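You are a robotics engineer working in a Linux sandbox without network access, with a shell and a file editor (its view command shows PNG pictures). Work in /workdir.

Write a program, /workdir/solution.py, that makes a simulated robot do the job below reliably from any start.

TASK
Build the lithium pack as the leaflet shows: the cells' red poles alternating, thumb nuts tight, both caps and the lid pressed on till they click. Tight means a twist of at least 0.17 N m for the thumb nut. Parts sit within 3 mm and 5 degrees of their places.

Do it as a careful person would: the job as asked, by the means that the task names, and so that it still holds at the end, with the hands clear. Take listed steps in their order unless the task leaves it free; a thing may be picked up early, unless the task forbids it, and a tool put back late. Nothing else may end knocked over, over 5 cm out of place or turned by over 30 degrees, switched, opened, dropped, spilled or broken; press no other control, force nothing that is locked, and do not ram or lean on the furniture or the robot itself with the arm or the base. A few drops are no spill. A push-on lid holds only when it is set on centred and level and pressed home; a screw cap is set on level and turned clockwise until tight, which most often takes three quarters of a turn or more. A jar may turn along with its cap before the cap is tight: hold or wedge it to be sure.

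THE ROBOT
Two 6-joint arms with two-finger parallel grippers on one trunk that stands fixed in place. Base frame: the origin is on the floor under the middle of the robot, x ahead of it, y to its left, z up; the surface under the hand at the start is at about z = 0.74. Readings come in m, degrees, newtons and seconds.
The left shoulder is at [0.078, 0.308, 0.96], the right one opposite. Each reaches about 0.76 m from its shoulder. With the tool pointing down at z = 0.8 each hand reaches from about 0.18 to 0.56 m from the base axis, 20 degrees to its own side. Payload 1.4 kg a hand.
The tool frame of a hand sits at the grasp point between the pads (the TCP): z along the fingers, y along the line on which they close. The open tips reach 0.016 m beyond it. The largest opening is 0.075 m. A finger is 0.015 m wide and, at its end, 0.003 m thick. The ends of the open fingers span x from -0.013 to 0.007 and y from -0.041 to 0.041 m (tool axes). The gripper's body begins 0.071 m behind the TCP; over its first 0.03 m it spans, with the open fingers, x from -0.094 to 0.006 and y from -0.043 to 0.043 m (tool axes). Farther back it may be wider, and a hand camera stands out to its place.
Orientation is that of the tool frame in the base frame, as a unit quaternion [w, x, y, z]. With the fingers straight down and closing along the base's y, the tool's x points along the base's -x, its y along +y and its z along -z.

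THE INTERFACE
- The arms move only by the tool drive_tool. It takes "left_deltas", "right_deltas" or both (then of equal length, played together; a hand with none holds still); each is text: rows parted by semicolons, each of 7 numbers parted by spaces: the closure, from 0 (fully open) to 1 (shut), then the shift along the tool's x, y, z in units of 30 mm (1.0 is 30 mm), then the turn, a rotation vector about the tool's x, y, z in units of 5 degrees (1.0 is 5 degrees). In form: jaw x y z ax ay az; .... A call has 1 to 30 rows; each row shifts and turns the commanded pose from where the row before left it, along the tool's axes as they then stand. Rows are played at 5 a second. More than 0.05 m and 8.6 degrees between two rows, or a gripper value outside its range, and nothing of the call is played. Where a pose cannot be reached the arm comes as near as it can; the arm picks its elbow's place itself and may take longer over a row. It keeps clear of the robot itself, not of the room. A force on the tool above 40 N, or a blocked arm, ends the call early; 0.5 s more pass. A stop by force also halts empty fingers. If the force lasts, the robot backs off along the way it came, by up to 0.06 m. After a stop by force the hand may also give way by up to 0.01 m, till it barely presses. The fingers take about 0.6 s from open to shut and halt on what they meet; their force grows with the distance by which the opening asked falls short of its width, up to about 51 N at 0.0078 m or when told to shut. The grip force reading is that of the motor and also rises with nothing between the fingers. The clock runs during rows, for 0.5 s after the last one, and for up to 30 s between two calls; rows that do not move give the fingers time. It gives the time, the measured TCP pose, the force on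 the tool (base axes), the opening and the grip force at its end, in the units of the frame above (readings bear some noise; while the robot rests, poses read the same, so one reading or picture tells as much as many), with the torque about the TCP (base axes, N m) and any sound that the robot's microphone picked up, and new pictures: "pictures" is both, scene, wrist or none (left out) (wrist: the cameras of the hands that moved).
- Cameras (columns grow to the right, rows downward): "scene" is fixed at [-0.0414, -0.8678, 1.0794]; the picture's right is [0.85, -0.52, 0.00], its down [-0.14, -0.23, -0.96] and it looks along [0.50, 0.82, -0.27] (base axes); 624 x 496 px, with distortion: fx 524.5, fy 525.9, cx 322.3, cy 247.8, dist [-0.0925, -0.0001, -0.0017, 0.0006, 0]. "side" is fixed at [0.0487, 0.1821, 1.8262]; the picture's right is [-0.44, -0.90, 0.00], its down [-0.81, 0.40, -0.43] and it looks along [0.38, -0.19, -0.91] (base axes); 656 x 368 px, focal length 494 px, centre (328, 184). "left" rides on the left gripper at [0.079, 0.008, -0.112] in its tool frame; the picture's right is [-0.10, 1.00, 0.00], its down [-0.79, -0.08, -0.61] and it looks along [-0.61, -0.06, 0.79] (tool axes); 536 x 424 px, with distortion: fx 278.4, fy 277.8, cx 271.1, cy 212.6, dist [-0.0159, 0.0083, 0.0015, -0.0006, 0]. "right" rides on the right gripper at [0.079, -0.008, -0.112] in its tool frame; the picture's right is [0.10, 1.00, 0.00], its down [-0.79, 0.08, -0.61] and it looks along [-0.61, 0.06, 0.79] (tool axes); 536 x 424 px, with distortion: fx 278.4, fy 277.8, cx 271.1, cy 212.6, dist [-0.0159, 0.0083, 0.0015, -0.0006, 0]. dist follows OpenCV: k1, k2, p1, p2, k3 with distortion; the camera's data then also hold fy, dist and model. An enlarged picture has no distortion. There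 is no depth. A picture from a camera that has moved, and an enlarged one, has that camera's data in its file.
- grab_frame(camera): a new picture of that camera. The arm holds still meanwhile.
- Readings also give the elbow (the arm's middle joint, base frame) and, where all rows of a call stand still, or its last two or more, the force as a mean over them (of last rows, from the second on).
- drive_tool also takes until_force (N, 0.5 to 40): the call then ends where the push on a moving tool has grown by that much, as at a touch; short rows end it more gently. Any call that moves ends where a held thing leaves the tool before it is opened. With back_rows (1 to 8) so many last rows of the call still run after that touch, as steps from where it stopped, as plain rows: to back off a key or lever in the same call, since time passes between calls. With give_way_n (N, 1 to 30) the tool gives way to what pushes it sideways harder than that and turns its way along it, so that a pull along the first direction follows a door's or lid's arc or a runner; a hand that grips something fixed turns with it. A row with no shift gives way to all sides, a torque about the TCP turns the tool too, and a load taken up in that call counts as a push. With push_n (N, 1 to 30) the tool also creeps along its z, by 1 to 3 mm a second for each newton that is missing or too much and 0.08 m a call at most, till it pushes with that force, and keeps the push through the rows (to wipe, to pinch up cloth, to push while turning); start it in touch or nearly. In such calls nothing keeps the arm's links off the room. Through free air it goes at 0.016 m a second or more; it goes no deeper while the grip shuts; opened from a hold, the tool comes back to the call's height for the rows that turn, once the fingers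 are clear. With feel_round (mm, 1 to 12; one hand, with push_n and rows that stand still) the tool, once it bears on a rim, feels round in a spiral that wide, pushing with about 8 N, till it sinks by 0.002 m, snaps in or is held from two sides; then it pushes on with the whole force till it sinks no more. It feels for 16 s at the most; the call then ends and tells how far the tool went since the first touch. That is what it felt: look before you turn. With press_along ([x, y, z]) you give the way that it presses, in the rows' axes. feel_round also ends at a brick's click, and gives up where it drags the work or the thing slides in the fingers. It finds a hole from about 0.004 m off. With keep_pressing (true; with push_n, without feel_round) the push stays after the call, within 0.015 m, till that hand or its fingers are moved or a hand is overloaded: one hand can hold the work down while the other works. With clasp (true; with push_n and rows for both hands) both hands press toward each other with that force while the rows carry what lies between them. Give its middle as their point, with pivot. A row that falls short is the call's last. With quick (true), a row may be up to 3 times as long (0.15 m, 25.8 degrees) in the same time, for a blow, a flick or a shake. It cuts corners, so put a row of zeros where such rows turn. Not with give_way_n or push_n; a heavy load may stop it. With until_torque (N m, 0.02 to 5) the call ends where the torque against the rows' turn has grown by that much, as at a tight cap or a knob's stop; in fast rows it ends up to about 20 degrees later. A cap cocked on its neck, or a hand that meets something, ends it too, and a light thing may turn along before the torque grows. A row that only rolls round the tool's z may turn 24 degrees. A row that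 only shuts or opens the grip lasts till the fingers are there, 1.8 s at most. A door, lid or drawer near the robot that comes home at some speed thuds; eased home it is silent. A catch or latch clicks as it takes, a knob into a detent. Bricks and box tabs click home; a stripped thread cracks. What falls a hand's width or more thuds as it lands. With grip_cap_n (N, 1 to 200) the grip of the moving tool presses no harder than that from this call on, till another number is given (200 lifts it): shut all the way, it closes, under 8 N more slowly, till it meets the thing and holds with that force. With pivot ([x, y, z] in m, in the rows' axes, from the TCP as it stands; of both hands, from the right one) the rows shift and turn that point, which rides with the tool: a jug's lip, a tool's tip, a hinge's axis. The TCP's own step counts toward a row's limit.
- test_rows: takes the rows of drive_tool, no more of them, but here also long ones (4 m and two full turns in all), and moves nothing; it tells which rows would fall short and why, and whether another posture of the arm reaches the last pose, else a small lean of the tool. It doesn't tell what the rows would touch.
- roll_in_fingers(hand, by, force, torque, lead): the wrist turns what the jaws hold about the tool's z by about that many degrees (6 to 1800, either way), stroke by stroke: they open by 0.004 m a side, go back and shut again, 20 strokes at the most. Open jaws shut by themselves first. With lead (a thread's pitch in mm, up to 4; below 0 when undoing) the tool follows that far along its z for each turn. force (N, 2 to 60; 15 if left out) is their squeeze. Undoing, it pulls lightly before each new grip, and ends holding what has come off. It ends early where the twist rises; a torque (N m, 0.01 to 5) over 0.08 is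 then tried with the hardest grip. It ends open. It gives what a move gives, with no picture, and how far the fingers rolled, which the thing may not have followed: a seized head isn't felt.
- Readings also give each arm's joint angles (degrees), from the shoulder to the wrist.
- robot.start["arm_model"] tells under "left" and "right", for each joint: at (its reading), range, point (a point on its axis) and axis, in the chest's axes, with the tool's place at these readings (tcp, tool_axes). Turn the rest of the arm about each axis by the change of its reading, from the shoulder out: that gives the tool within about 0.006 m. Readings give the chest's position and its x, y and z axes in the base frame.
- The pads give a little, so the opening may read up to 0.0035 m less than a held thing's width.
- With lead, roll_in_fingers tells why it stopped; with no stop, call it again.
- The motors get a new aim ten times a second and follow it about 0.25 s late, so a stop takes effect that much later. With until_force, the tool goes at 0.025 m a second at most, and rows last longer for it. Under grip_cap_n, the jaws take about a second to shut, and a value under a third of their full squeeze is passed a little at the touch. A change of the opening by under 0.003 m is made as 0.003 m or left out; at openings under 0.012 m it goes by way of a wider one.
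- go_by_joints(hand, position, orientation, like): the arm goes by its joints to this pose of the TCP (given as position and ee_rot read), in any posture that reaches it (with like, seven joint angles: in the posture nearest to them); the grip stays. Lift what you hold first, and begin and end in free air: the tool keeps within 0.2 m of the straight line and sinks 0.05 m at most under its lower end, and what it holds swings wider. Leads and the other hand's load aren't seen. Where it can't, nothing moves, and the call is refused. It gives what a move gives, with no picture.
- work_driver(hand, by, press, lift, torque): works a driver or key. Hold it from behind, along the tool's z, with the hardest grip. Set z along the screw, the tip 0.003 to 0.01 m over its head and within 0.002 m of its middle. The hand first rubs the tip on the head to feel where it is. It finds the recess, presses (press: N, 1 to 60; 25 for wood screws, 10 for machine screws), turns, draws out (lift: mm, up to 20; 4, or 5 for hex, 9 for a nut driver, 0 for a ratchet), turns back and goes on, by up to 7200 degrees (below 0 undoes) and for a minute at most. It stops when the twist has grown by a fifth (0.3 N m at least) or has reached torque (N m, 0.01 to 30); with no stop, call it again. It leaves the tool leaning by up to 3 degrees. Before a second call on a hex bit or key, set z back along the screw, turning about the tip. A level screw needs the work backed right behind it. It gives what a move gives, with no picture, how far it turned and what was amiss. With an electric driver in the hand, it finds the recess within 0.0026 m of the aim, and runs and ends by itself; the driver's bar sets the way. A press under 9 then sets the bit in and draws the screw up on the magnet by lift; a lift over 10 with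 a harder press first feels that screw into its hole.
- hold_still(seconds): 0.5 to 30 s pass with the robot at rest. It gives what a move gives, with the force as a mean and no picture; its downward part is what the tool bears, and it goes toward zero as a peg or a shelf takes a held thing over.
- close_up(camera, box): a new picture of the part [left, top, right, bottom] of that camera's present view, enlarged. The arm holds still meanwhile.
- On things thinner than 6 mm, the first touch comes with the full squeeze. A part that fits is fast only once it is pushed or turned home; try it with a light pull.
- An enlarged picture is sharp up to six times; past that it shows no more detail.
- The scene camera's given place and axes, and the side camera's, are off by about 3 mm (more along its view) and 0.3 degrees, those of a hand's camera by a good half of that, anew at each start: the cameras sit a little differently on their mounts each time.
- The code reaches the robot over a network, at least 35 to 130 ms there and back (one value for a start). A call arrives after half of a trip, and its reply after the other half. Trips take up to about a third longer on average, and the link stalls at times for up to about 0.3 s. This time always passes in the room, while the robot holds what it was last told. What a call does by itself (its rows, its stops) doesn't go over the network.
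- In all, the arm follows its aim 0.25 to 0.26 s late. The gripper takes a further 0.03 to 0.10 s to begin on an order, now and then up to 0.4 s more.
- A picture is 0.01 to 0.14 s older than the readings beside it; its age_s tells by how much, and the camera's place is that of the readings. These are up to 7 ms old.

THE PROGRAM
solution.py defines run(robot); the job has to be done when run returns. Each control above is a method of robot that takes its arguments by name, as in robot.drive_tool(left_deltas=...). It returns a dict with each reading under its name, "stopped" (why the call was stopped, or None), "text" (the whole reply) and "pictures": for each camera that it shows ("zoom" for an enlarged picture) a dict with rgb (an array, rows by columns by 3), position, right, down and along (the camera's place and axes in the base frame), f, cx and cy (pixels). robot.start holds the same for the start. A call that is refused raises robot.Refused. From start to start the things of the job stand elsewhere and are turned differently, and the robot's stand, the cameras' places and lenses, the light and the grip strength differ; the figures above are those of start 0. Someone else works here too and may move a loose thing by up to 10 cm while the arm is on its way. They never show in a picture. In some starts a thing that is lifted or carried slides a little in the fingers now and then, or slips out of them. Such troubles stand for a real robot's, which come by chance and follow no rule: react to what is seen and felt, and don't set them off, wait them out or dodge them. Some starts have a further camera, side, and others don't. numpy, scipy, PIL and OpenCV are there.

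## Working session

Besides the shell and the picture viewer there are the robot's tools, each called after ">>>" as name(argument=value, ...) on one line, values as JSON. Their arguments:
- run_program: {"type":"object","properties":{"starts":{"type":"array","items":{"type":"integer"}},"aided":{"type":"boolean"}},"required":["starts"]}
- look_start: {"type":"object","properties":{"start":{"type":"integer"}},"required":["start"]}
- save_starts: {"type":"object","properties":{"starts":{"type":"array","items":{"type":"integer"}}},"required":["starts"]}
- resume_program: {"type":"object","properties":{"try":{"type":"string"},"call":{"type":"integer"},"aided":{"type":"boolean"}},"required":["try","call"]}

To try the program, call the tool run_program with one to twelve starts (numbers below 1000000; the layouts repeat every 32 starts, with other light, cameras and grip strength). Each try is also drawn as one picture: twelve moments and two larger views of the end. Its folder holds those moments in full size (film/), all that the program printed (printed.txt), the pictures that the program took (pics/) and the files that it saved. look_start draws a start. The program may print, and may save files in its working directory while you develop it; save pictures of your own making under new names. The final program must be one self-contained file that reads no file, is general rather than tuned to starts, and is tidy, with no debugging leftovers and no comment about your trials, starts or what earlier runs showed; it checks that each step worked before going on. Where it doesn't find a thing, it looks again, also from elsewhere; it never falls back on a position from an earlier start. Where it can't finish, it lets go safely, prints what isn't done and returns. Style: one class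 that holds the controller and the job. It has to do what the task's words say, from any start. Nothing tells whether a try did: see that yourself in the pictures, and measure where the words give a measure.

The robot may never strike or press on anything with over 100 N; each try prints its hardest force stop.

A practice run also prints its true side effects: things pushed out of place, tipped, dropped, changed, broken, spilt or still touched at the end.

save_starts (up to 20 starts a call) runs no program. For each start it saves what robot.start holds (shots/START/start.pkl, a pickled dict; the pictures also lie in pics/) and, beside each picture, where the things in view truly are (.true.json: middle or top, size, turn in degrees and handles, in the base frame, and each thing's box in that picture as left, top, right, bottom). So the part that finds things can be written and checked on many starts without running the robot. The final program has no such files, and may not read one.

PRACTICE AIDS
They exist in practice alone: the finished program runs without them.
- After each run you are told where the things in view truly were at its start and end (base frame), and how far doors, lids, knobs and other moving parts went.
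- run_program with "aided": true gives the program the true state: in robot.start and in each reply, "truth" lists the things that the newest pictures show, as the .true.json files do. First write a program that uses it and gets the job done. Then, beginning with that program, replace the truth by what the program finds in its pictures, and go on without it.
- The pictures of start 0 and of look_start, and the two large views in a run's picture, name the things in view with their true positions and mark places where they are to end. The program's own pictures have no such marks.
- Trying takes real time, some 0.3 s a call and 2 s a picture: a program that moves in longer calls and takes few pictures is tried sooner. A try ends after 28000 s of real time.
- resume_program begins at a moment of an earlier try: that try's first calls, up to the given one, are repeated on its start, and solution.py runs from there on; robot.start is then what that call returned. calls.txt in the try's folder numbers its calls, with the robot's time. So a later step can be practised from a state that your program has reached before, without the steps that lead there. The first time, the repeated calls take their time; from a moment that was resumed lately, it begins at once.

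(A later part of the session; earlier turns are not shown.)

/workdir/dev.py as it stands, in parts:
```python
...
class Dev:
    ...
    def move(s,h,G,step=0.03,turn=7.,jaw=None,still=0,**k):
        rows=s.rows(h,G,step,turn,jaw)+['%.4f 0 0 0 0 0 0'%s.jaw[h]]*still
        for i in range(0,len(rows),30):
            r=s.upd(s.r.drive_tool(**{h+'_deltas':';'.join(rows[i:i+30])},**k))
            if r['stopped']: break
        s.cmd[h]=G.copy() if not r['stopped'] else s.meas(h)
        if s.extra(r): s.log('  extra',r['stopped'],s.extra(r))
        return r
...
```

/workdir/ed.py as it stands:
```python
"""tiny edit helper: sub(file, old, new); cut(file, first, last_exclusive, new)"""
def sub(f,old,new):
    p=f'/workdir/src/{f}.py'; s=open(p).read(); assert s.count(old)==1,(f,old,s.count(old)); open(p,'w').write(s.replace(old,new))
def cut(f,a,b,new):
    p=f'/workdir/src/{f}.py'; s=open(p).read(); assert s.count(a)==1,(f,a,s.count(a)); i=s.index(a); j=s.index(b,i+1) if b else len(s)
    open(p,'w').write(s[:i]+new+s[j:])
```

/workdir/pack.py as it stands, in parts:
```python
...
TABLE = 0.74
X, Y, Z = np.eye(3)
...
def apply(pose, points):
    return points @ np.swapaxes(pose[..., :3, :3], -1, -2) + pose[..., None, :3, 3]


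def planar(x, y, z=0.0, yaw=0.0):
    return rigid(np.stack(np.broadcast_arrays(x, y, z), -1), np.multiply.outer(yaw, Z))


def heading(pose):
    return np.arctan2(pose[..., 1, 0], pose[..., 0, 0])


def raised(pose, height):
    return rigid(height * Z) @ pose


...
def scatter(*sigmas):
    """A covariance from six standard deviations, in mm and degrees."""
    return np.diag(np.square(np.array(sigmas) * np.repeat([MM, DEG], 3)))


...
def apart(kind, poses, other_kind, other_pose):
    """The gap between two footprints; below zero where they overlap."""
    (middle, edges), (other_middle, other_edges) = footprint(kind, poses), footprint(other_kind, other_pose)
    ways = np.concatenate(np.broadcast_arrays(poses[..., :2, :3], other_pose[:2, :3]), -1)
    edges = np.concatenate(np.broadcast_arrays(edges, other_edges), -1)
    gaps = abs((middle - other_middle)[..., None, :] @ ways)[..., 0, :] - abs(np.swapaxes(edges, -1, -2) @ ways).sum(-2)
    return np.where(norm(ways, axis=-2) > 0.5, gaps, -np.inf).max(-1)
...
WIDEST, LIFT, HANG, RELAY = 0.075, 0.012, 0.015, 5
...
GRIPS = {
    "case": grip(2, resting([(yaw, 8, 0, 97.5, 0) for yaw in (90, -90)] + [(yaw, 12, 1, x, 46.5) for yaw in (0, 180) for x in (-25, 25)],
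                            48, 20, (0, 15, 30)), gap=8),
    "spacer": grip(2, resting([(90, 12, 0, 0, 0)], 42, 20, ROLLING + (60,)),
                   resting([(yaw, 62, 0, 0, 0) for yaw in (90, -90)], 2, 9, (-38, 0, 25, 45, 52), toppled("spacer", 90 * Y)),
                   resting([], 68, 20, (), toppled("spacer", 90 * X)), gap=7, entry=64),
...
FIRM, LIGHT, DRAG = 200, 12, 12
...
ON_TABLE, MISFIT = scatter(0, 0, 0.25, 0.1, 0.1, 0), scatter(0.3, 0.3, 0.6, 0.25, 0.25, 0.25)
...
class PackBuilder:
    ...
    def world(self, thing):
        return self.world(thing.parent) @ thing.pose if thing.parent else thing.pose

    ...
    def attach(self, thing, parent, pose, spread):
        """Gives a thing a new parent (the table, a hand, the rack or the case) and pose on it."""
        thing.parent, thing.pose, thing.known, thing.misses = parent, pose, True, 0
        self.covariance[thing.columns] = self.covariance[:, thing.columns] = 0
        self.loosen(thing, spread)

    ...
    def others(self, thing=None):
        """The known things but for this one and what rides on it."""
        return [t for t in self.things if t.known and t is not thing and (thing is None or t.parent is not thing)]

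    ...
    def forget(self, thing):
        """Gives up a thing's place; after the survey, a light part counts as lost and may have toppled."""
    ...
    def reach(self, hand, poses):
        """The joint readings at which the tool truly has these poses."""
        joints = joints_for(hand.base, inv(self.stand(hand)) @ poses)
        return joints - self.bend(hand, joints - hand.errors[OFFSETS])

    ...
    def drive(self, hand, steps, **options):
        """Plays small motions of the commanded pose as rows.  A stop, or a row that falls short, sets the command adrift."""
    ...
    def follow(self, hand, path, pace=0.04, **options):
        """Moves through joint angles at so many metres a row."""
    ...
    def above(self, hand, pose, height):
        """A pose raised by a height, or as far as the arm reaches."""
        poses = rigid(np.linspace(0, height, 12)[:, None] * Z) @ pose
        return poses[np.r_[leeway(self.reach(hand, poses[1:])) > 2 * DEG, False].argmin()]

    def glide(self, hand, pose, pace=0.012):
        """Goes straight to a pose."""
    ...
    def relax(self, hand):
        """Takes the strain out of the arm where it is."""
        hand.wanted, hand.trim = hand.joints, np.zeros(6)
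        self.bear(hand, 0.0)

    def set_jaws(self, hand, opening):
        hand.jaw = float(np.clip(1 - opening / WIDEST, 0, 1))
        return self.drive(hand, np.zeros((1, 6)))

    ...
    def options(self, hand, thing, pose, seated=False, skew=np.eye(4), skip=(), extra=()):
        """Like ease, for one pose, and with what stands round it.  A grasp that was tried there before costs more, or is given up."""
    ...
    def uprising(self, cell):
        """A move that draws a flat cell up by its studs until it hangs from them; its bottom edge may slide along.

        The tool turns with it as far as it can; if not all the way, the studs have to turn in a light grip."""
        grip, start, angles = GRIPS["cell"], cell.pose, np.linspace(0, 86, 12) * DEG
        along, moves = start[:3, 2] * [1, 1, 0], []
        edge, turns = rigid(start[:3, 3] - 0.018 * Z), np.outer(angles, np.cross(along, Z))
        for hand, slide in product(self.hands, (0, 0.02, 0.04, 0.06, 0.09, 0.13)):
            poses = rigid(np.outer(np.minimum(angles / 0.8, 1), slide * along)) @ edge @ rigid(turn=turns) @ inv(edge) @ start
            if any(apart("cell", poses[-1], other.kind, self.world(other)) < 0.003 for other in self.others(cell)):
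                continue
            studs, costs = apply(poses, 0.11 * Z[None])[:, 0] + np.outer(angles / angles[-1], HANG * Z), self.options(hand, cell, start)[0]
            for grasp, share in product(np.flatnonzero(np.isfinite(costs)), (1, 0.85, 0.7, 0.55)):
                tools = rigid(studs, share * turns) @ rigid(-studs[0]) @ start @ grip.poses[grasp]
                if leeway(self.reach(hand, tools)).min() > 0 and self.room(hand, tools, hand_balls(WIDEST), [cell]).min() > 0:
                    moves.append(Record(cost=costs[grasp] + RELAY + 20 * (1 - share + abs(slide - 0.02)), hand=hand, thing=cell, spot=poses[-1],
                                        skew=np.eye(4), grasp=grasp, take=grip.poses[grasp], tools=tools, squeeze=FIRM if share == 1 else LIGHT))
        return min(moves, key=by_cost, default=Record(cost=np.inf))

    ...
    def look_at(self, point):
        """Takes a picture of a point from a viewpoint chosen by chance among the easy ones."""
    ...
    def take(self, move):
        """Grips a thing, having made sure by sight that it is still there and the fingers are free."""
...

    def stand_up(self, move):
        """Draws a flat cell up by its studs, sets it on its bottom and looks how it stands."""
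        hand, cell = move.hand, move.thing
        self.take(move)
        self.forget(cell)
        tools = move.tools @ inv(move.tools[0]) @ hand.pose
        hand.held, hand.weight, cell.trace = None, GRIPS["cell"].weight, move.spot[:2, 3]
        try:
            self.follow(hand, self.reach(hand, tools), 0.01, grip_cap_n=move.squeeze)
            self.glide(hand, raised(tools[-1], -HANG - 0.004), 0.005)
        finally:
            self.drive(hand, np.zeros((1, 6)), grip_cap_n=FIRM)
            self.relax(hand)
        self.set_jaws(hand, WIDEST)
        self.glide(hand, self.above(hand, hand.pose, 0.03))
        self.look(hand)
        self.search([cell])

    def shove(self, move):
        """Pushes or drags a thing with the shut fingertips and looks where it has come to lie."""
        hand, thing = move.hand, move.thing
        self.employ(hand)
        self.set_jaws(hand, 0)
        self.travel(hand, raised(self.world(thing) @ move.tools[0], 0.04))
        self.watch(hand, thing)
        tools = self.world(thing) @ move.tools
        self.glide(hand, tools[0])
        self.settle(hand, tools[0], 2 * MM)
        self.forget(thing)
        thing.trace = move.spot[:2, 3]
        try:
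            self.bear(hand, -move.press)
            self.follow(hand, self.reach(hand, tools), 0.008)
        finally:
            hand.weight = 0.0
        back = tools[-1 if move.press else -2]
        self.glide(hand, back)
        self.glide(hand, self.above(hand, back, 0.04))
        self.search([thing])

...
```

View /workdir/tmp/a.png

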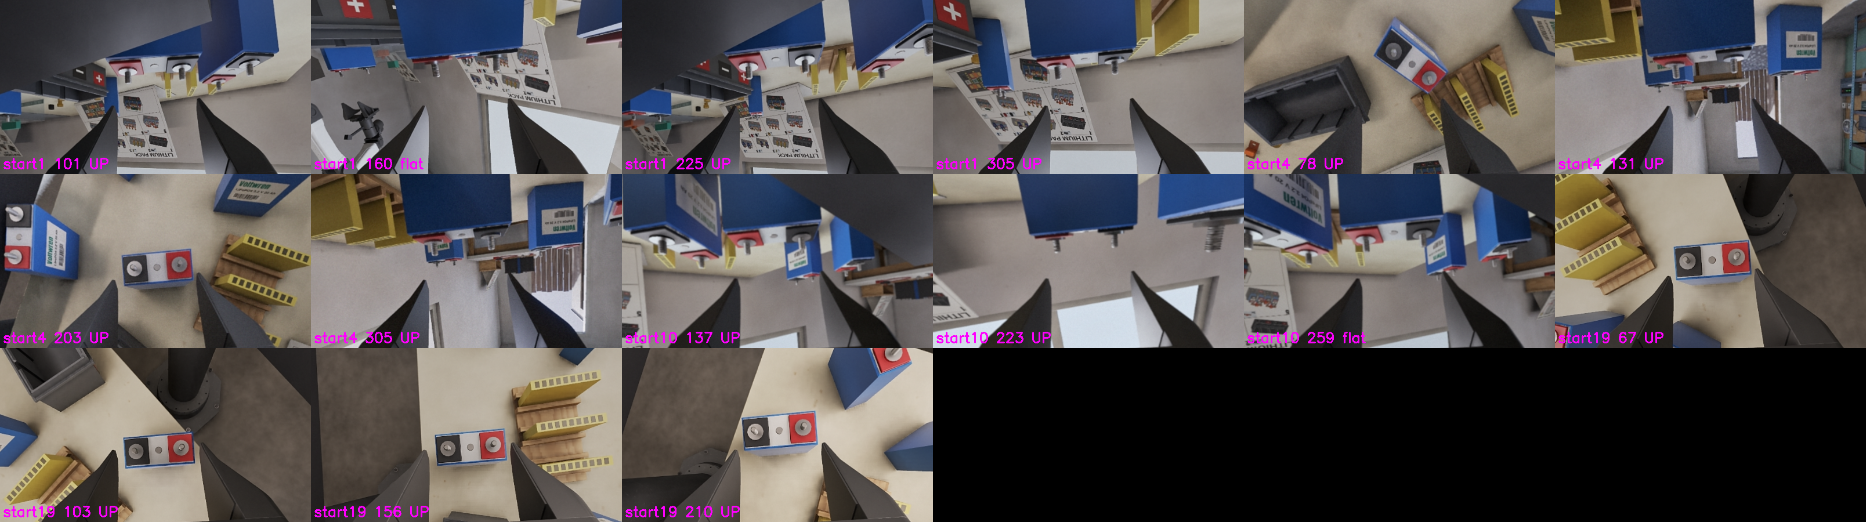

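```bash
cd /workdir; sed -n 1,330p src/60_class.py
```

```text
# ---------------------------------------------------------------- the controller and the job

ON_TABLE, MISFIT = scatter(0, 0, 0.25, 0.1, 0.1, 0), scatter(0.3, 0.3, 0.6, 0.25, 0.25, 0.25)
# How a thing may have moved unseen: in the fingers (which keep a round one aligned), on another thing, on the table.
SLIDE, ROUND_SLIDE = scatter(3, 3, 5, 4, 4, 4), scatter(2, 2, 4, 0.7, 0.7, 0.7)
JOG, PUSH = scatter(2, 2, 3, 2, 2, 3), scatter(7, 7, 0, 0, 0, 7)
OFFSETS, PLAY, SAG, STAND, MOUNT = (slice(k, k + 6) for k in range(0, 30, 6))
ARM_ERRORS = np.r_[np.array([0.3, 0.5, 0.35, 4, 1.3, 3.2, 0.06, 0.08, 0.05, 0.08, 0.08, 0.1, 0, 0.02, 0.05, 0.08, 0.17, 0]) * DEG,
                   np.sqrt(np.diag(scatter(20, 6, 4, 0.17, 0.55, 0.28))), np.sqrt(np.diag(scatter(1.3, 1.3, 2.2, 0.2, 0.2, 0.2)))]
USUAL_SAG, USUAL_STAND = np.array([[0, 0.08, 0.07, 0.7, 1.06, 0], [0, 0, 0, 0, -0.88, 0]]) * DEG
BACKLASH = np.array([0.12, 0, 0, 0, 0.05, 0.02]) * DEG
# Viewpoints of the left hand (x, y, z, yaw, outward tilt); the right hand's are mirrored.
VIEWPOINTS = [(0.25, 0.10, 1.00, -10, -8), (0.33, 0.11, 1.00, -20, 14), (0.34, 0.27, 0.98, -100, 0), (0.38, 0.38, 1.00, 10, 16),
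              (0.33, 0.27, 0.98, 80, 0), (0.25, 0.42, 1.00, 25, -8)]
PARKED = (0.20, 0.50, 1.00, 50, 0)
by_cost = attrgetter("cost")


class PackBuilder:
    def __init__(self, robot):
        self.robot = robot
        self.shapes = {kind: assemble(solids) for kind, solids in SOLIDS.items()}
        self.skins = {kind: skin(solids) for kind, solids in SOLIDS.items()}
        self.hands = [self.new_hand(name, number) for number, name in enumerate(("left", "right"))]
        kinds = [kind for kind, count in STOCK.items() for _ in range(count)]
        self.things = [Record(name=f"{kind} {k}", kind=kind, parent=None, pose=np.eye(4), known=False, lost=False, trace=None, misses=0,
                              columns=slice(60 + 6 * k, 66 + 6 * k)) for k, kind in enumerate(kinds)]
        self.case, self.rack = self.things[:2]
        self.body = Record(name="body", kind="body", parent=None, pose=np.eye(4))
        self.covariance = np.zeros((60 + 6 * len(kinds),) * 2)
        self.seats = [Record(name=f"{kind} at ({x}, {y})", kind=kind, pose=planar(x * MM, y * MM, z * MM, yaw * DEG),
                             part=None, fast=False, done=False) for kind, x, y, z, yaw in LEAFLET]
        self.table, self.clicked, self.tried, self.dice = None, False, [], np.random.default_rng(0)
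        self.doubt_arms()

    def new_hand(self, name, number):
        start = self.robot.start
        points = np.array(start["arm_model"][name]["point"]) + start["chest position"]
        hand = Record(name=name, side=1 - 2 * number, base=np.r_[points[0, :2], points[1, 2]], parent=None, held=None,
                      columns=slice(30 * number, 30 * number + 30), errors=np.zeros(30), lash=np.zeros(6), trim=np.zeros(6), weight=0.0,
                      aim=self.reading(start, name), opening=start[name + "_opening"], jaw=0.0, white=None,
                      posture=start[name + "_joint angles"], adrift=False)
        hand.mount = inv(hand.aim) @ self.picture_pose(start["pictures"][name])
        hand.joints = hand.wanted = joints_for(hand.base, hand.aim)
        return hand

    @staticmethod
    def reading(reply, name):
        return rigid(reply[name + "_position"], Rotation.from_quat(np.roll(reply[name + "_ee_rot"], -1)).as_rotvec())

    @staticmethod
    def picture_pose(picture):
        axes = np.c_[picture["right"], picture["down"], picture["along"]]
        return rigid(picture["position"], Rotation.from_matrix(axes).as_rotvec())

    def of_kind(self, kind):
        return [thing for thing in self.things if thing.kind == kind]

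    # ------------------------------------------------------------ the filter

    def doubt_arms(self):
        """Starts the arms' errors afresh: large in each joint, but small at the tool in a usual pose."""
        self.covariance[:] = 0
        for hand in self.hands:
            hand.errors[:] = 0
            hand.errors[SAG], hand.errors[STAND] = USUAL_SAG, USUAL_STAND
            self.covariance[hand.columns, hand.columns] = np.diag(ARM_ERRORS**2)
            now, hand.joints = hand.joints, joints_for(hand.base, rigid(hand.base + [0.32, 0, -0.1]) @ DOWN)
            self.refresh(hand)
            rows = (adjoint(inv(hand.pose)) @ hand.jacobian)[:3]
            shared = self.covariance @ rows.T
            self.covariance -= shared @ solve(rows @ shared + np.eye(3) * (2 * MM)**2, shared.T)
            self.joints_now(hand, now)

    def loads(self, hand, joints):
        """The torques on the joints from the arm itself, and from what the hand bears."""
        frames = chain(hand.base, joints)
        middle = apply(hand.held.pose, np.array([[0, 0, 0.05]])) if hand.held else np.zeros((1, 3))
        return own_torques(frames), torques(frames, apply(frames[..., 6, :, :], middle)[..., 0, :], hand.weight)

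    def bend(self, hand, joints):
        """By how much the true joint angles exceed their readings."""
        return hand.errors[OFFSETS] + hand.errors[PLAY] + hand.lash + hand.errors[SAG] * sum(self.loads(hand, joints))

    @staticmethod
    def stand(hand):
        return rigid(hand.base) @ motion(hand.errors[STAND]) @ rigid(-hand.base)

    def refresh(self, hand):
        """Works out the true tool and camera poses, and how they depend on the arm's errors."""
        frames = self.stand(hand) @ chain(hand.base, hand.joints + self.bend(hand, hand.joints))
        hand.pose, hand.camera = frames[6], frames[6] @ hand.mount @ motion(hand.errors[MOUNT])
        axes = (frames[:6, :3, :3] @ AXES[..., None])[..., 0]
        screws = np.c_[np.cross(frames[:6, :3, 3], axes), axes].T
        hand.jacobian = np.zeros((6, len(self.covariance)))
        hand.jacobian[:, hand.columns][:, :24] = np.c_[screws, screws, screws * sum(self.loads(hand, hand.joints)),
                                                       adjoint(rigid(hand.base))]

    def joints_now(self, hand, joints):
        """Takes in new joint readings; the play in the joints is the less known the more they moved."""
        moved = abs(joints - hand.joints)
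        kept = np.exp(-moved.sum() / 0.6 - moved / (1.0 * DEG))
        columns = np.arange(len(self.covariance))[hand.columns][PLAY]
        hand.errors[PLAY] *= kept
        self.covariance[columns] *= kept[:, None]
        self.covariance[:, columns] *= kept
        self.covariance[columns, columns] += (1 - kept**2) * ARM_ERRORS[PLAY]**2
        hand.lash = np.clip(hand.lash + hand.joints - joints, -BACKLASH, BACKLASH)
        hand.joints = joints
        self.refresh(hand)

    def world(self, thing):
        return self.world(thing.parent) @ thing.pose if thing.parent else thing.pose

    def jacobian(self, thing):
        """How a thing's place in the world depends on the filter's state."""
        if hasattr(thing, "jacobian"):
            return thing.jacobian
        rows = self.jacobian(thing.parent).copy() if thing.parent else np.zeros((6, len(self.covariance)))
        if thing.columns:
            rows[:, thing.columns] = adjoint(self.world(thing))
        return rows

    def attach(self, thing, parent, pose, spread):
        """Gives a thing a new parent (the table, a hand, the rack or the case) and pose on it."""
        thing.parent, thing.pose, thing.known, thing.misses = parent, pose, True, 0
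        self.covariance[thing.columns] = self.covariance[:, thing.columns] = 0
        self.loosen(thing, spread)

    def hand_over(self, thing, parent, ideal, kept, spread, frame=np.eye(4)):
        """Passes a thing to a new parent.  Seen at a frame on it, only the kept parts of its offset from an ideal pose remain."""
        place = self.world(thing) @ frame
        offset = twist(inv((self.world(parent) if parent else np.eye(4)) @ ideal @ frame) @ place) * kept
        change = np.eye(len(self.covariance))
        change[thing.columns] = (adjoint(frame) @ np.diag(kept) @ adjoint(inv(place))
                                 @ (self.jacobian(thing) - (self.jacobian(parent) if parent else 0)))
        self.covariance = change @ self.covariance @ change.T
        thing.parent, thing.pose = parent, ideal @ frame @ motion(offset) @ inv(frame)
        self.loosen(thing, adjoint(frame) @ spread @ adjoint(frame).T)

    def loosen(self, thing, spread):
        self.covariance[thing.columns, thing.columns] += free_motions(thing.kind, spread)

    def slack(self, thing):
        """How a thing may have moved unseen, in its own axes."""
        if thing.parent in self.hands:
            return own_axes(self.world(thing), ROUND_SLIDE if thing.kind in ROUND else SLIDE)
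        return own_axes(self.world(thing), JOG if thing.parent else PUSH)

    def foresee(self, hand, thing):
        """A thing's pose in the camera, with its dependence on the state."""
        rows = self.jacobian(thing) - hand.jacobian
        rows[:, hand.columns][:, MOUNT] -= adjoint(hand.camera)
        return inv(hand.camera) @ self.world(thing), adjoint(inv(self.world(thing))) @ rows

    def correct(self, rows, fit):
        """Updates the whole state by one thing's fit."""
        shared = self.covariance @ rows.T
        gain = shared @ inv(np.eye(6) + fit.information @ rows @ shared)
        change = gain @ fit.pull
        self.covariance -= gain @ fit.information @ shared.T
        self.covariance = (self.covariance + self.covariance.T) / 2
        for thing in self.things:
            thing.pose = thing.pose @ motion(change[thing.columns])
        for hand in self.hands:
            hand.errors += change[hand.columns]
            self.refresh(hand)

    def touch(self, part, excess):
        """Takes in that a held part stands on the pack, lower by an excess than it was thought to be."""
        if abs(excess) > 2 * MM:
            self.loosen(part, self.slack(part) / 4)
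        information = np.outer(np.r_[Z, 0, 0, 0], np.r_[Z, 0, 0, 0]) / MM**2
        self.correct(adjoint(inv(self.world(part))) @ (self.jacobian(part) - self.jacobian(self.case)),
                     Record(information=information, pull=-excess * information[2]))

    # ------------------------------------------------------------ seeing

    def take_picture(self, hand, box=None):
        if box is None:
            picture = self.robot.grab_frame(camera=hand.name)["pictures"][hand.name]
        else:
            picture = self.robot.close_up(camera=hand.name, box=[int(v) for v in box])["pictures"]["zoom"]
        return self.develop(hand, picture)

    def develop(self, hand, picture):
        rgb, lens = picture["rgb"], np.array([picture["f"], picture.get("fy", picture["f"]), picture["cx"] - 0.5, picture["cy"] - 0.5])
        if "dist" in picture:
            matrix = np.array([[lens[0], 0, lens[2]], [0, lens[1], lens[3]], [0, 0, 1]])
            rgb = cv2.undistort(rgb, matrix, np.array(picture["dist"], float))
        return Record(hand=hand, lens=lens, rgb=rgb.astype(np.float32), raw=rgb, opening=hand.opening, seen=[],
                      whole=(np.zeros(2, int), np.array(rgb.shape[1::-1])),
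                      joints=joints_for(hand.base, self.picture_pose(picture) @ inv(hand.mount)))

    def prepare(self, view):
        """Sorts a picture's colours and masks out the gripper."""
        hand = view.hand
        self.joints_now(hand, view.joints)
        view.shades = shades(view.raw, hand.white)
        view.gripper = assemble(gripper_solids(view.opening))
        items = [(view.gripper, inv(hand.camera) @ hand.pose)] + self.items(view, [hand.held] if hand.held else [])
        view.blocked = self.widen(render(view.lens, view.whole, items).owner == 0, 3 + view.lens[0] / 280)

    @staticmethod
    def widen(mask, pixels):
        return cv2.dilate(mask.astype(np.uint8), np.ones((2 * int(pixels) + 1,) * 2, np.uint8)) > 0

    def items(self, view, things):
        return [(self.shapes[thing.kind], inv(view.hand.camera) @ self.world(thing)) for thing in things]

    def others(self, thing=None):
        """The known things but for this one and what rides on it."""
        return [t for t in self.things if t.known and t is not thing and (thing is None or t.parent is not thing)]

    def riders(self, thing):
        return [t for t in self.things if t.parent is thing]

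    def surface(self, thing, company):
        """The skin of a thing together with that of others, in its axes, less what they cover of each other."""
        members = [(other.kind, inv(self.world(thing)) @ self.world(other)) for other in [thing] + company]
        points = np.vstack([np.c_[apply(pose, self.skins[kind][:, :3]), self.skins[kind][:, 3:6] @ pose[:3, :3].T, self.skins[kind][:, 6:]]
                            for kind, pose in members])
        for kind, pose in members * bool(company):
            ahead = apply(inv(pose), points[:, :3] + np.multiply.outer((0.005, 0.017), points[:, 3:6])) / MM
            for dx, dy, z0, z1, x, y in BOXES[kind]:
                bare = (abs(ahead - (x, y, (z0 + z1) / 2)) > np.array([dx, dy, z1 - z0]) / 2).any(2).all(0)
                points, ahead = points[bare], ahead[:, bare]
        return points

    def marks(self, view, thing, pose, reach):
        """The outline of a thing at a pose, as far as nothing hides it."""
        if thing.kind == "fingers":
            shape, around, blocked = view.gripper, [], np.zeros_like(view.blocked)
            blocked[int(view.lens[3]) + 25:] = True
        else:
            shape, blocked = self.shapes[thing.kind], view.blocked
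            around = [(self.shapes[t.kind], pose @ t.pose) for t in self.riders(thing)] + self.items(view, self.others(thing) + [self.body])
        pixels = project(view.lens, apply(pose, shape.corners))
        low, high = np.clip([pixels.min(0) - 7 - reach, pixels.max(0) + 8 + reach], 1, view.whole[1] - 1).astype(int)
        if (high - low).min() < 12:
            return None
        scene = render(view.lens, (low, high), [(shape, pose)] + around, 2 if view.lens[0] < 500 else 1)
        marks = outline(view, shape, pose, scene, blocked, reach)
        marks.pose = pose
        return marks if marks.sharp.sum() >= 6 else None

    def align(self, view, thing, guess, spread, step, reach):
        """Fits a thing's edges to the picture, starting a small motion away from its guessed pose."""
        marks, size = None, np.diag([1, 1, 1] + [0.7 * norm(np.ptp(self.shapes.get(thing.kind, view.gripper).corners, axis=0))] * 3)
        for reach in [r for r in (36, 24, 16, 10, 6) if r < 1.3 * reach] + [4, 3]:
            pose = guess @ motion(step)
            if marks is None or norm(size @ twist(inv(marks.pose) @ pose)) * view.lens[0] > 2.5 * pose[2, 3] or reach == 4 < marks.reach / 2:
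                marks = self.marks(view, thing, pose, reach)
                if marks is None:
                    return None
                marks.reach = reach
            target, found = find_edges(view, marks, pose, reach)
            for _ in range(3):
                pose = guess @ motion(step)
                seen = apply(pose, marks.points)
                error = target - (project(view.lens, seen) * marks.normals).sum(1)
                slope = marks.normals * view.lens[:2] / seen[:, 2:]
                slope = np.c_[slope, -(slope * seen[:, :2]).sum(1) / seen[:, 2]] @ pose[:3, :3]
                slope = np.c_[slope, np.cross(marks.points, slope)]
                weight = found / (1 + (error * 5 / reach)**2) / (reach / 6)**2 * min(1, 16 / max(found.sum(), 1))
                information = slope.T @ (slope * weight[:, None])
                pull = information @ step + slope.T @ (weight * error)
                step = spread @ solve(np.eye(6) + information @ spread, pull)
        close = found & (abs(error) < 0.9 + 0.2 * MM * view.lens[0] / seen[:, 2])
        telling = np.square(slope[:, :3] / norm(slope[:, :3], axis=1)[:, None]) * marks.sharp[:, None]
        fit = Record(pose=guess @ motion(step), information=information, pull=pull, count=marks.sharp.sum(),
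                     length=len(np.unique(project(view.lens, seen[marks.sharp]) // 8, axis=0)),
                     quality=close[marks.sharp].mean(), weakest=((close @ telling + 1) / (telling.sum(0) + 1)).min())
        return blurred(fit, scatter(0.1, 0.1, 0.15, 0.15, 0.15, 0.1))

    def hidden(self, view, thing, in_front, paints=range(len(PAINTS))):
        """The pixels that the gripper and the other things' paints take up (all of them, or just those before the thing)."""
        others = self.others(thing) + [self.body]
        first = [thing] + self.riders(thing) if in_front else []
        scene = render(view.lens, view.whole, self.items(view, first + others), 0.5)
        taken = self.widen((scene.owner >= len(first)) & np.isin(scene.paint, paints), 1).repeat(2, 0).repeat(2, 1)
        return view.blocked | taken[:view.whole[1][1], :view.whole[1][0]]

    def track(self, view, thing):
        """Looks for a known thing where it should be, then round about.  True if seen, None if out of view."""
        guess, rows = self.foresee(view.hand, thing)
        spread, points = rows @ self.covariance @ rows.T, self.surface(thing, self.riders(thing))
        _, covered, whole = agreement(view, points, guess, view.blocked)
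        if covered < 0.15 * whole or covered < 60 or guess[2, 3] > 0.7:
            return None
        held, done = thing.parent in self.hands, [seat.done for seat in self.seats if seat.part is thing]
        slack, rim, best = self.slack(thing), norm(points[:, :2], axis=1).max(), Record(merit=0.36)
        for added, doubt, sunk in ([(0 * slack, 0, 0)] + [(slack, 0.12, 5 * MM)] * (held or not all(done))
                                   + [(slack, 0.12, 0)] * (not any(done)) + [(9 * slack, 0.2, 0)] * held):
            if best.merit > (0.75 if sunk else 0.5):
                break
            wide, steps = 3 * spread + free_motions(thing.kind, 0.01 * slack + MISFIT + added), [np.r_[-sunk * self.world(thing)[2, :3], 0, 0, 0]]
            reach = 2 * np.sqrt(np.diag(wide) @ np.repeat([1, rim**2], 3) / 2) * view.lens[0] / guess[2, 3]
            if reach > 12 and not sunk:
                hidden = self.hidden(view, thing, True)
                steps.append(best_step(lambda steps: agreement(view, points, guess @ motion(steps), hidden)[0], wide))
            fits = [fit for fit in (self.align(view, thing, guess, wide, step, min(reach, 9)) for step in steps) if fit and fit.count >= 10]
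            if not fits and not doubt:
                return None
            best = max([best] + [Record(merit=min(fit.weakest, fit.quality - 0.09) - doubt, fit=fit, added=added) for fit in fits],
                       key=attrgetter("merit"))
        if not hasattr(best, "fit"):
            _, covered, whole = agreement(view, points, guess, self.hidden(view, thing, True))
            return False if covered > 0.5 * whole and guess[2, 3] < 0.5 else None
        surprise = solve(np.eye(6) + best.fit.information @ spread, best.fit.pull)
        if surprise @ spread @ surprise > 30:
            self.loosen(thing, best.added if best.added.any() else slack)
        if held and thing.kind in ROUND:
            depth = np.r_[0.03 * inv(guess)[:3, 3], 0, 0, 0]
            best.fit = blurred(best.fit, np.outer(depth, depth) + scatter(0, 0, 0, 4, 4, 0))
        self.correct(rows, best.fit)
        view.seen.append(thing)
        return True

    def register(self, view):
        """Where the camera's place is in doubt, finds it roughly by all the things that stand."""
        things = [thing for thing in self.others() if thing.parent not in self.hands]
        sights = [(agreement(view, self.skins[t.kind], self.foresee(view.hand, t)[0], view.blocked)[1], t) for t in things]
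        sights = [t for covered, t in sorted(sights, key=lambda sight: -sight[0]) if covered > 50]
        if len(sights) > 1:
            guess, rows = self.foresee(view.hand, sights[0])
            spread, points = rows @ self.covariance @ rows.T, self.surface(sights[0], sights[1:])
            if np.trace(spread[:3, :3]) > (5 * MM)**2:
                step = best_step(lambda steps: agreement(view, points, guess @ motion(steps), view.blocked)[0], 2 * spread, 700)
                information = inv(scatter(4, 4, 4, 1.5, 1.5, 1.5))
```

```bash
cd /workdir; sed -n 330,583p src/60_class.py
```

```text
                information = inv(scatter(4, 4, 4, 1.5, 1.5, 1.5))
                self.correct(rows, Record(information=information, pull=information @ step))

    def register_pack(self, view):
        """Finds a pack that was pushed.  As its bays look alike, it also tries the places whole bays away."""
        guess, points = self.foresee(view.hand, self.case)[0], self.surface(self.case, self.riders(self.case))[::2]

        def merit(poses):
            return agreement(view, points, guess @ poses, view.blocked)[0] * np.exp(-norm(poses[..., :3, 3], axis=-1) / 0.3)

        found = motion(best_step(lambda steps: merit(motion(steps)), scatter(40, 40, 0, 0, 0, 15), 1500))
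        found = [pose @ motion(best_step(lambda steps: merit(pose @ motion(steps)), PUSH / 2, 100))
                 for pose in [np.eye(4), *found @ planar(np.array([0, -50, 50, -100, 100]) * MM, 0)]]
        self.case.pose = self.case.pose @ max(found, key=merit)
        self.loosen(self.case, PUSH / 4)

    def track_fingers(self, view):
        """The open fingers show how the camera sits on the hand."""
        fingers = Record(name="fingers", kind="fingers", parent=view.hand, pose=np.eye(4), columns=None)
        guess, rows = self.foresee(view.hand, fingers)
        fit = self.align(view, fingers, guess, 3 * rows @ self.covariance @ rows.T, np.zeros(6), 9)
        if fit and fit.quality > 0.5:
            self.correct(rows, blurred(fit, scatter(0.8, 0.8, 0.8, 1, 1, 1)))

    def discover(self, view, thing, farthest=0.82):
        """Searches the picture's unexplained part for a thing whose place is not known."""
        paints, sign, radius = (LOST_SIGNS if thing.lost else SIGNS)[thing.kind]
        paints, pitch, last = list(map(PAINTS.index, paints.split())), max(4, radius / 5) * MM, thing.pose
        nearest = 0.13 if self.table is None else self.table[0, 0] - 0.03
        spots = np.stack(np.meshgrid(np.arange(nearest, farthest, pitch), np.arange(-0.72, 0.72, pitch), TABLE + sign[2] * MM), -1)[:, :, 0]
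        hidden = self.hidden(view, thing, False, paints if thing.lost else range(len(PAINTS)))
        seen = apply(inv(view.hand.camera), spots)
        shade, inside = pick(np.where(hidden, -1, view.shades), project(view.lens, seen))
        near = np.any([norm(spots[..., :2] - hand.base[:2], axis=2) < 0.74 for hand in self.hands], 0) & (norm(seen, axis=2) < 0.62)
        likeness = LIKENESS[shade][..., paints].max(-1) * (inside & (shade >= 0) & near)
        patch = np.subtract(*(cv2.GaussianBlur(likeness, (0, 0), radius * MM / pitch * k) for k in (0.5, 1.6)))
        peaks = np.argwhere((patch > 0.15) & (patch == cv2.dilate(patch, np.ones((7, 7)))))
        for row, column in sorted(peaks, key=lambda peak: -patch[tuple(peak)])[:6]:
            finds, places = [], list(self.places(view, thing, spots[row, column], hidden))
            for pose, spread in places + [(last, 4 * PUSH + ON_TABLE)] * (thing is self.case and thing.trace is not None):
                if thing in (self.case, self.rack) and np.cos(heading(pose) - heading(last)) < 0:
                    pose = pose @ planar(0, 0, 0, np.pi)
                self.attach(thing, None, pose, spread)
                if thing.kind in ("case", "cell") and not self.riders(thing):
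                    self.face(thing, [view])
                guess, rows = self.foresee(view.hand, thing)
                reach = view.lens[0] / (9 if thing is self.case else 30)
                fit = self.align(view, thing, guess, rows @ self.covariance @ rows.T, np.zeros(6), reach)
                if fit and fit.count >= 20 and self.plausible(view, thing, fit):
                    finds.append(Record(cost=fit.length * (0.6 - fit.quality), pose=thing.pose, spread=spread, rows=rows, fit=fit))
            if finds:
                best = min(finds, key=by_cost)
                self.attach(thing, None, best.pose, best.spread)
                self.correct(best.rows, best.fit)
                for rider in self.riders(thing):
                    rider.known = True
                view.seen.append(thing)
                return True
        thing.pose, thing.known = last, False
        return False

    def find_seated(self, view, thing):
        """A lost part may have dropped into the seat that is being filled."""
        seat, last = min(self.seats, key=attrgetter("done")), thing.pose
        if thing.lost and seat.kind == thing.kind and not seat.part and self.case.known:
            self.attach(thing, self.case, self.goal(seat), JOG / 2)
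            guess, rows = self.foresee(view.hand, thing)
            fit = self.align(view, thing, guess, rows @ self.covariance @ rows.T, np.zeros(6), 6)
            if fit and fit.count >= 20 and min(fit.quality, fit.weakest + 0.1) > 0.75:
                self.correct(rows, fit)
                seat.part, thing.lost = thing, False
                return True
            thing.pose, thing.parent, thing.known = last, None, False
        return False

    def find_tipped(self, view, thing):
        """A lost lid may lie on its side, with its label up."""
        if thing.lost and thing.kind == "lid":
            thing.kind, thing.lost = "tipped lid", False
            if not self.discover(view, thing):
                thing.kind, thing.lost = "lid", True
        return thing.known

    def places(self, view, thing, spot, hidden):
        """The poses at which a thing fills a patch seen towards a spot.  A lost part may rest in any way, also on other things."""
        _, sign, radius = (LOST_SIGNS if thing.lost else SIGNS)[thing.kind]
        eye, points = view.hand.camera[:3, 3], self.surface(thing, self.riders(thing))
        decks = [other for other in self.others(thing) if thing.lost and other.kind in DECKS and (other is self.case) == (thing.kind == "lid")]
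        for rest, deck in product(GRIPS[thing.kind].rests if thing.lost else [np.eye(4)], [None] + decks):
            middle = apply(rest, np.array([sign]) * MM)[0]
            level = self.world(deck)[2, 3] + DECKS[deck.kind] * MM if deck else TABLE
            origin, rest = rigid(eye + (spot - eye) * (eye[2] - level - middle[2]) / (eye[2] - spot[2])), rigid(-middle) @ rest
            if deck and apart(thing.kind, origin @ rest, deck.kind, self.world(deck)) > MM:
                continue
            ground = scatter(0, 0, 4, 6, 6, 0) if deck else ON_TABLE
            roam = scatter(radius / 2, radius / 2, 0, 0, 0, 120 * (thing.kind not in ROUND or abs(rest[2, 2]) < 0.5)) + ground * bool(deck)
            seen = inv(view.hand.camera) @ origin
            step = motion(best_step(lambda steps: agreement(view, points, seen @ motion(steps) @ rest, hidden)[0], roam, 900))
            merit, covered, whole = agreement(view, points, seen @ step @ rest, hidden)
            if covered > 0.6 * whole and merit > 0.15 * covered:
                for yaw in (0, 180, 90, -90)[:1 if abs(rest[2, 2]) > 0.5 else 4 if thing.kind in ROUND else 2]:
                    pose = origin @ step @ planar(0, 0, 0, yaw * DEG) @ rest
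                    yield pose, own_axes(pose, scatter(15, 15, 0, 0, 0, 15) + ground)

    def plausible(self, view, thing, fit):
        """Whether a fit counts as a find.

        The lid's handle is shorter than its label.  A small part has bare table round it, unlike its drawing on the leaflet."""
        if thing.kind == "lid":
            handle = self.widen(render(view.lens, view.whole, [(self.shapes["lid"], fit.pose)]).owner == 0, 2)
            merit, covered, _ = agreement(view, self.skins["lid"], fit.pose @ planar(np.array([-0.07, 0.07]), 0), view.blocked | handle)
            if (merit > 0.1 * covered + 20).any():
                return False
        if thing.kind not in SMALL:
            return fit.quality > 0.6 and fit.weakest > 0.4
        middle = planar(*footprint(thing.kind, view.hand.camera @ fit.pose)[0], TABLE, np.arange(40) * 9 * DEG)
        ring = apply(inv(view.hand.camera) @ middle, np.array([[0.016, 0, 0], [0.022, 0, 0]]))
        shade, inside = pick(np.where(self.hidden(view, None, False), -1, view.shades), project(view.lens, ring))
        shade = shade[inside & (shade >= 0)]
        grounds = [0] if self.world(thing)[0, 3] > 0.53 else [0, PAINTS.index("white")]
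        bare = LIKENESS[shade][:, grounds].max(1).mean() > 0.65 - 0.15 * thing.lost if len(shade) > 15 else thing.lost
        return bare and fit.quality > 0.75 - 0.1 * thing.lost - 0.1 * (view.lens[0] > 500)

    def forget(self, thing):
        """Gives up a thing's place; after the survey, a light part counts as lost and may have toppled."""
        thing.pose, thing.parent, thing.known, thing.kind = self.world(thing), None, False, thing.kind.removeprefix("tipped ")
        if not thing.lost:
            thing.trace = thing.pose[:2, 3]
        thing.lost = thing.kind in TOPPLING and self.table is not None
        for seat in self.seats:
            if seat.part is thing:
                seat.part, seat.fast, seat.done = None, False, False

    def evidence(self, view, thing, missed):
        """By how many those seen of a thing and its riders outnumber those that should show and do not."""
        return sum((t in view.seen) - (t in missed) for t in [thing] + self.riders(thing))

    def study(self, view, farthest=0.82):
        """Follows the known things in a picture and searches it for the missing ones."""
        self.prepare(view)
        self.register(view)
        for thing in self.others():
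            if thing.kind in SMALL and not thing.parent and self.clearance(thing.pose[None], CORE, [thing])[0] < -0.004:
                self.forget(thing)
        missed = [thing for thing in self.others()[::-1] if self.track(view, thing) is False]
        if self.case.known and self.evidence(view, self.case, missed) < -1:
            pack = [self.case] + self.riders(self.case)
            self.register_pack(view)
            view.seen = [thing for thing in view.seen if thing not in pack]
            missed = [thing for thing in missed if thing not in pack] + [thing for thing in pack if self.track(view, thing) is False]
        for thing in self.others():
            evidence = self.evidence(view, thing, missed)
            thing.misses = 0 if evidence > 0 else thing.misses + (evidence < 0)
            if thing.misses > 1 and not thing.parent and (thing is not self.rack or self.riders(thing)):
                self.forget(thing)
        for kind in STOCK:
            for thing in sorted(self.of_kind(kind), key=attrgetter("lost"), reverse=True):
                if not (thing.known or thing.parent or self.find_tipped(view, thing) or self.discover(view, thing, farthest)
                        or self.find_seated(view, thing)):
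                    break
        return view

    def shaken(self, view):
        """Whether a picture as a whole is off its place, as when the camera is not yet at rest."""
        self.prepare(view)
        scene = render(view.lens, view.whole, self.items(view, [t for t in self.others() if t.parent not in self.hands]), 0.25)
        rows, columns = np.nonzero(scene.owner >= 0)
        shifts = np.array(list(product(range(-24, 25, 6), repeat=2)))
        shade, inside = pick(np.where(view.blocked, -1, view.shades), 4 * np.c_[columns, rows] + shifts[:, None])
        inside &= shade >= 0
        merits = (LIKENESS[shade, scene.paint[rows, columns]] * inside).sum(1) / (inside.sum(1) + 100)
        return merits.max() > merits[len(shifts) // 2] + 0.08

    def look(self, hand):
        """Takes and studies a picture.  How a lost part rests is told from an enlarged one."""
        view = self.take_picture(hand)
        if self.shaken(view):
            self.drive(hand, np.zeros((2, 6)))
            view = self.take_picture(hand)
        self.study(view)
        for thing in [thing for thing in view.seen if thing.lost]:
            pixels, size = project(view.lens, apply(self.foresee(hand, thing)[0], self.shapes[thing.kind].corners)), view.whole[1]
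            half = size * np.clip(1.2 * (np.ptp(pixels, axis=0) / size).max(), 0.12, 0.5)
            middle = np.clip(pixels.mean(0), half, size - half)
            enlarged = self.take_picture(hand, np.r_[middle - half, middle + half])
            self.forget(thing)
            self.prepare(enlarged)
            thing.lost = not self.discover(enlarged, thing)
        return view

    def face(self, thing, views):
        """Turns the model of the case or of a cell so that its red marks lie where the pictures show them."""
        marks, votes = self.skins[thing.kind][self.skins[thing.kind][:, 7] == PAINTS.index("red")], np.zeros(2)
        for view in views:
            self.prepare(view)
            both = inv(view.hand.camera) @ thing.pose @ planar(0, 0, 0, np.array([0, np.pi]))
            votes += agreement(view, marks, both, self.hidden(view, thing, True))[0]
        if votes[1] > votes[0] + 15:
            thing.pose = thing.pose @ planar(0, 0, 0, np.pi)
            self.covariance[thing.columns] *= np.tile([-1, -1, 1], 2)[:, None]
            self.covariance[:, thing.columns] *= np.tile([-1, -1, 1], 2)

    def map_table(self, views):
        """The usable table top: from its near edge, where it gets bright, as far as things stand on it."""
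        ahead = np.arange(0.12, 0.4, 0.002)
        spots = np.stack(np.meshgrid(ahead, np.linspace(-0.35, 0.35, 71), TABLE), -1)[:, :, 0]
        sums = np.zeros((2, len(ahead)))
        for view in views:
            self.prepare(view)
            light = (view.raw[..., 1] / view.hand.white[1]) * ~self.hidden(view, None, False)
            light, inside = pick(light, project(view.lens, apply(inv(view.hand.camera), spots)))
            sums += (np.minimum(light, 0.8) * inside).sum(0), (inside & (light > 0)).sum(0)
        light = np.where(sums[1] > 3, sums[0] / (sums[1] + 1e-9), 0.4)
        edge, sideways = ahead[6 + (light[6:] - light[:-6]).argmax()], [self.world(thing)[1, 3] for thing in self.others()]
        self.table = np.array([[max(edge + 0.01, 0.175), min(sideways)], [edge + 0.38, max(sideways)]])

    def survey(self):
        """Pictures the table from both hands, learns the arms' errors and finds all parts."""
        views = []
        for hand in self.hands:
            self.park(hand)
        for hand in self.hands:
            for viewpoint in VIEWPOINTS:
                self.travel(hand, self.viewpoint(hand, *viewpoint))
                views.append(self.take_picture(hand))
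            self.park(hand)
        self.make_out(views)
        return views

    def make_out(self, views):
        now = [hand.joints for hand in self.hands]
        for hand in self.hands:
            pixels = np.vstack([view.raw[:170:4, ::4].reshape(-1, 3) for view in views if view.hand is hand]).astype(float)
            pixels = pixels[pixels[:, 0] > pixels[:, 2]]
            hand.white = np.median(pixels[pixels.sum(1) > np.percentile(pixels.sum(1), 55)], 0)
        for x, spacer in zip((-0.055, 0, 0.055), self.of_kind("spacer")):
            spacer.parent, spacer.pose = self.rack, rigid((x, 0, 0.008))
        for _ in range(2):
            self.doubt_arms()
            for thing in self.things:
                thing.known &= thing.kind not in SMALL
                self.loosen(thing, scatter(0.5, 1, 0.3, 0.3, 0.7, 0.5) if thing.parent else scatter(8, 8, 0, 0, 0, 4) + ON_TABLE)
            for view in views:
                self.prepare(view)
                self.track_fingers(view)
                self.study(view, farthest=0.56)
        for view in views:
            self.study(view)
        if self.case.known:
            self.face(self.case, views)
        self.map_table(views)
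        for hand, joints in zip(self.hands, now):
            self.joints_now(hand, joints)
```

```bash
cd /workdir; cat > e202.py <<'EOF'
from ed import *
cut('80_job','    def stand_up(self, move):','    def shove(self, move):','''    def stand_up(self, move):
        """Draws a flat cell up by its studs, sets it on its bottom and looks how it stands."""
        hand, cell = move.hand, move.thing
        self.take(move)
        self.forget(cell)
        tools = move.tools @ inv(move.tools[0]) @ hand.pose
        hand.held, hand.weight, cell.trace = None, GRIPS["cell"].weight, move.spot[:2, 3]
        try:
            self.follow(hand, self.reach(hand, tools), 0.01, grip_cap_n=move.squeeze)
            self.glide(hand, raised(tools[-1], -HANG - 0.004), 0.005)
        finally:
            self.drive(hand, np.zeros((1, 6)), grip_cap_n=FIRM)
            self.relax(hand)
        self.set_jaws(hand, WIDEST)
        self.attach(cell, None, move.spot, scatter(15, 5, 0, 0, 0, 4) + ON_TABLE)
        self.glide(hand, self.above(hand, hand.pose, 0.03))
        self.look_at(move.spot[:3, 3])

''')
cut('75_plan','''            if any(apart("cell", poses[-1]''','''            for grasp, share in product(np.flatnonzero''','''            studs, costs = apply(poses, 0.11 * Z[None])[:, 0] + np.outer(angles / angles[-1], HANG * Z), self.options(hand, cell, start)[0]
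            spot = planar(*studs[-1, :2], TABLE, heading(poses[-1]))
            if any(apart("cell", spot, other.kind, self.world(other)) < 0.003 for other in self.others(cell)):
                continue
''')
sub('75_plan','hand=hand, thing=cell, spot=poses[-1],','hand=hand, thing=cell, spot=spot,')
EOF
python3 e202.py; ./make.sh; grep -n "def heading" -A3 pack.py; sed -n '/def uprising/,/def relay/p' pack.py; cat make.sh
```

```text
56:def heading(pose):
57-    return np.arctan2(pose[..., 1, 0], pose[..., 0, 0])
58-
59-
    def uprising(self, cell):
        """A move that draws a flat cell up by its studs until it hangs from them; its bottom edge may slide along.

        The tool turns with it as far as it can; if not all the way, the studs have to turn in a light grip."""
        grip, start, angles = GRIPS["cell"], cell.pose, np.linspace(0, 86, 12) * DEG
        along, moves = start[:3, 2] * [1, 1, 0], []
        edge, turns = rigid(start[:3, 3] - 0.018 * Z), np.outer(angles, np.cross(along, Z))
        for hand, slide in product(self.hands, (0, 0.02, 0.04, 0.06, 0.09, 0.13)):
            poses = rigid(np.outer(np.minimum(angles / 0.8, 1), slide * along)) @ edge @ rigid(turn=turns) @ inv(edge) @ start
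            studs, costs = apply(poses, 0.11 * Z[None])[:, 0] + np.outer(angles / angles[-1], HANG * Z), self.options(hand, cell, start)[0]
            spot = planar(*studs[-1, :2], TABLE, heading(poses[-1]))
            if any(apart("cell", spot, other.kind, self.world(other)) < 0.003 for other in self.others(cell)):
                continue
            for grasp, share in product(np.flatnonzero(np.isfinite(costs)), (1, 0.85, 0.7, 0.55)):
                tools = rigid(studs, share * turns) @ rigid(-studs[0]) @ start @ grip.poses[grasp]
                if leeway(self.reach(hand, tools)).min() > 0 and self.room(hand, tools, hand_balls(WIDEST), [cell]).min() > 0:
                    moves.append(Record(cost=costs[grasp] + RELAY + 20 * (1 - share + abs(slide - 0.02)), hand=hand, thing=cell, spot=spot,
                                        skew=np.eye(4), grasp=grasp, take=grip.poses[grasp], tools=tools, squeeze=FIRM if share == 1 else LIGHT))
        return min(moves, key=by_cost, default=Record(cost=np.inf))

    def relay(self, thing, onward=None, keep_off=()):
#!/bin/sh
cd /workdir; cat src/*.py > pack.py; python3 -c "import ast;ast.parse(open('pack.py').read())"
```

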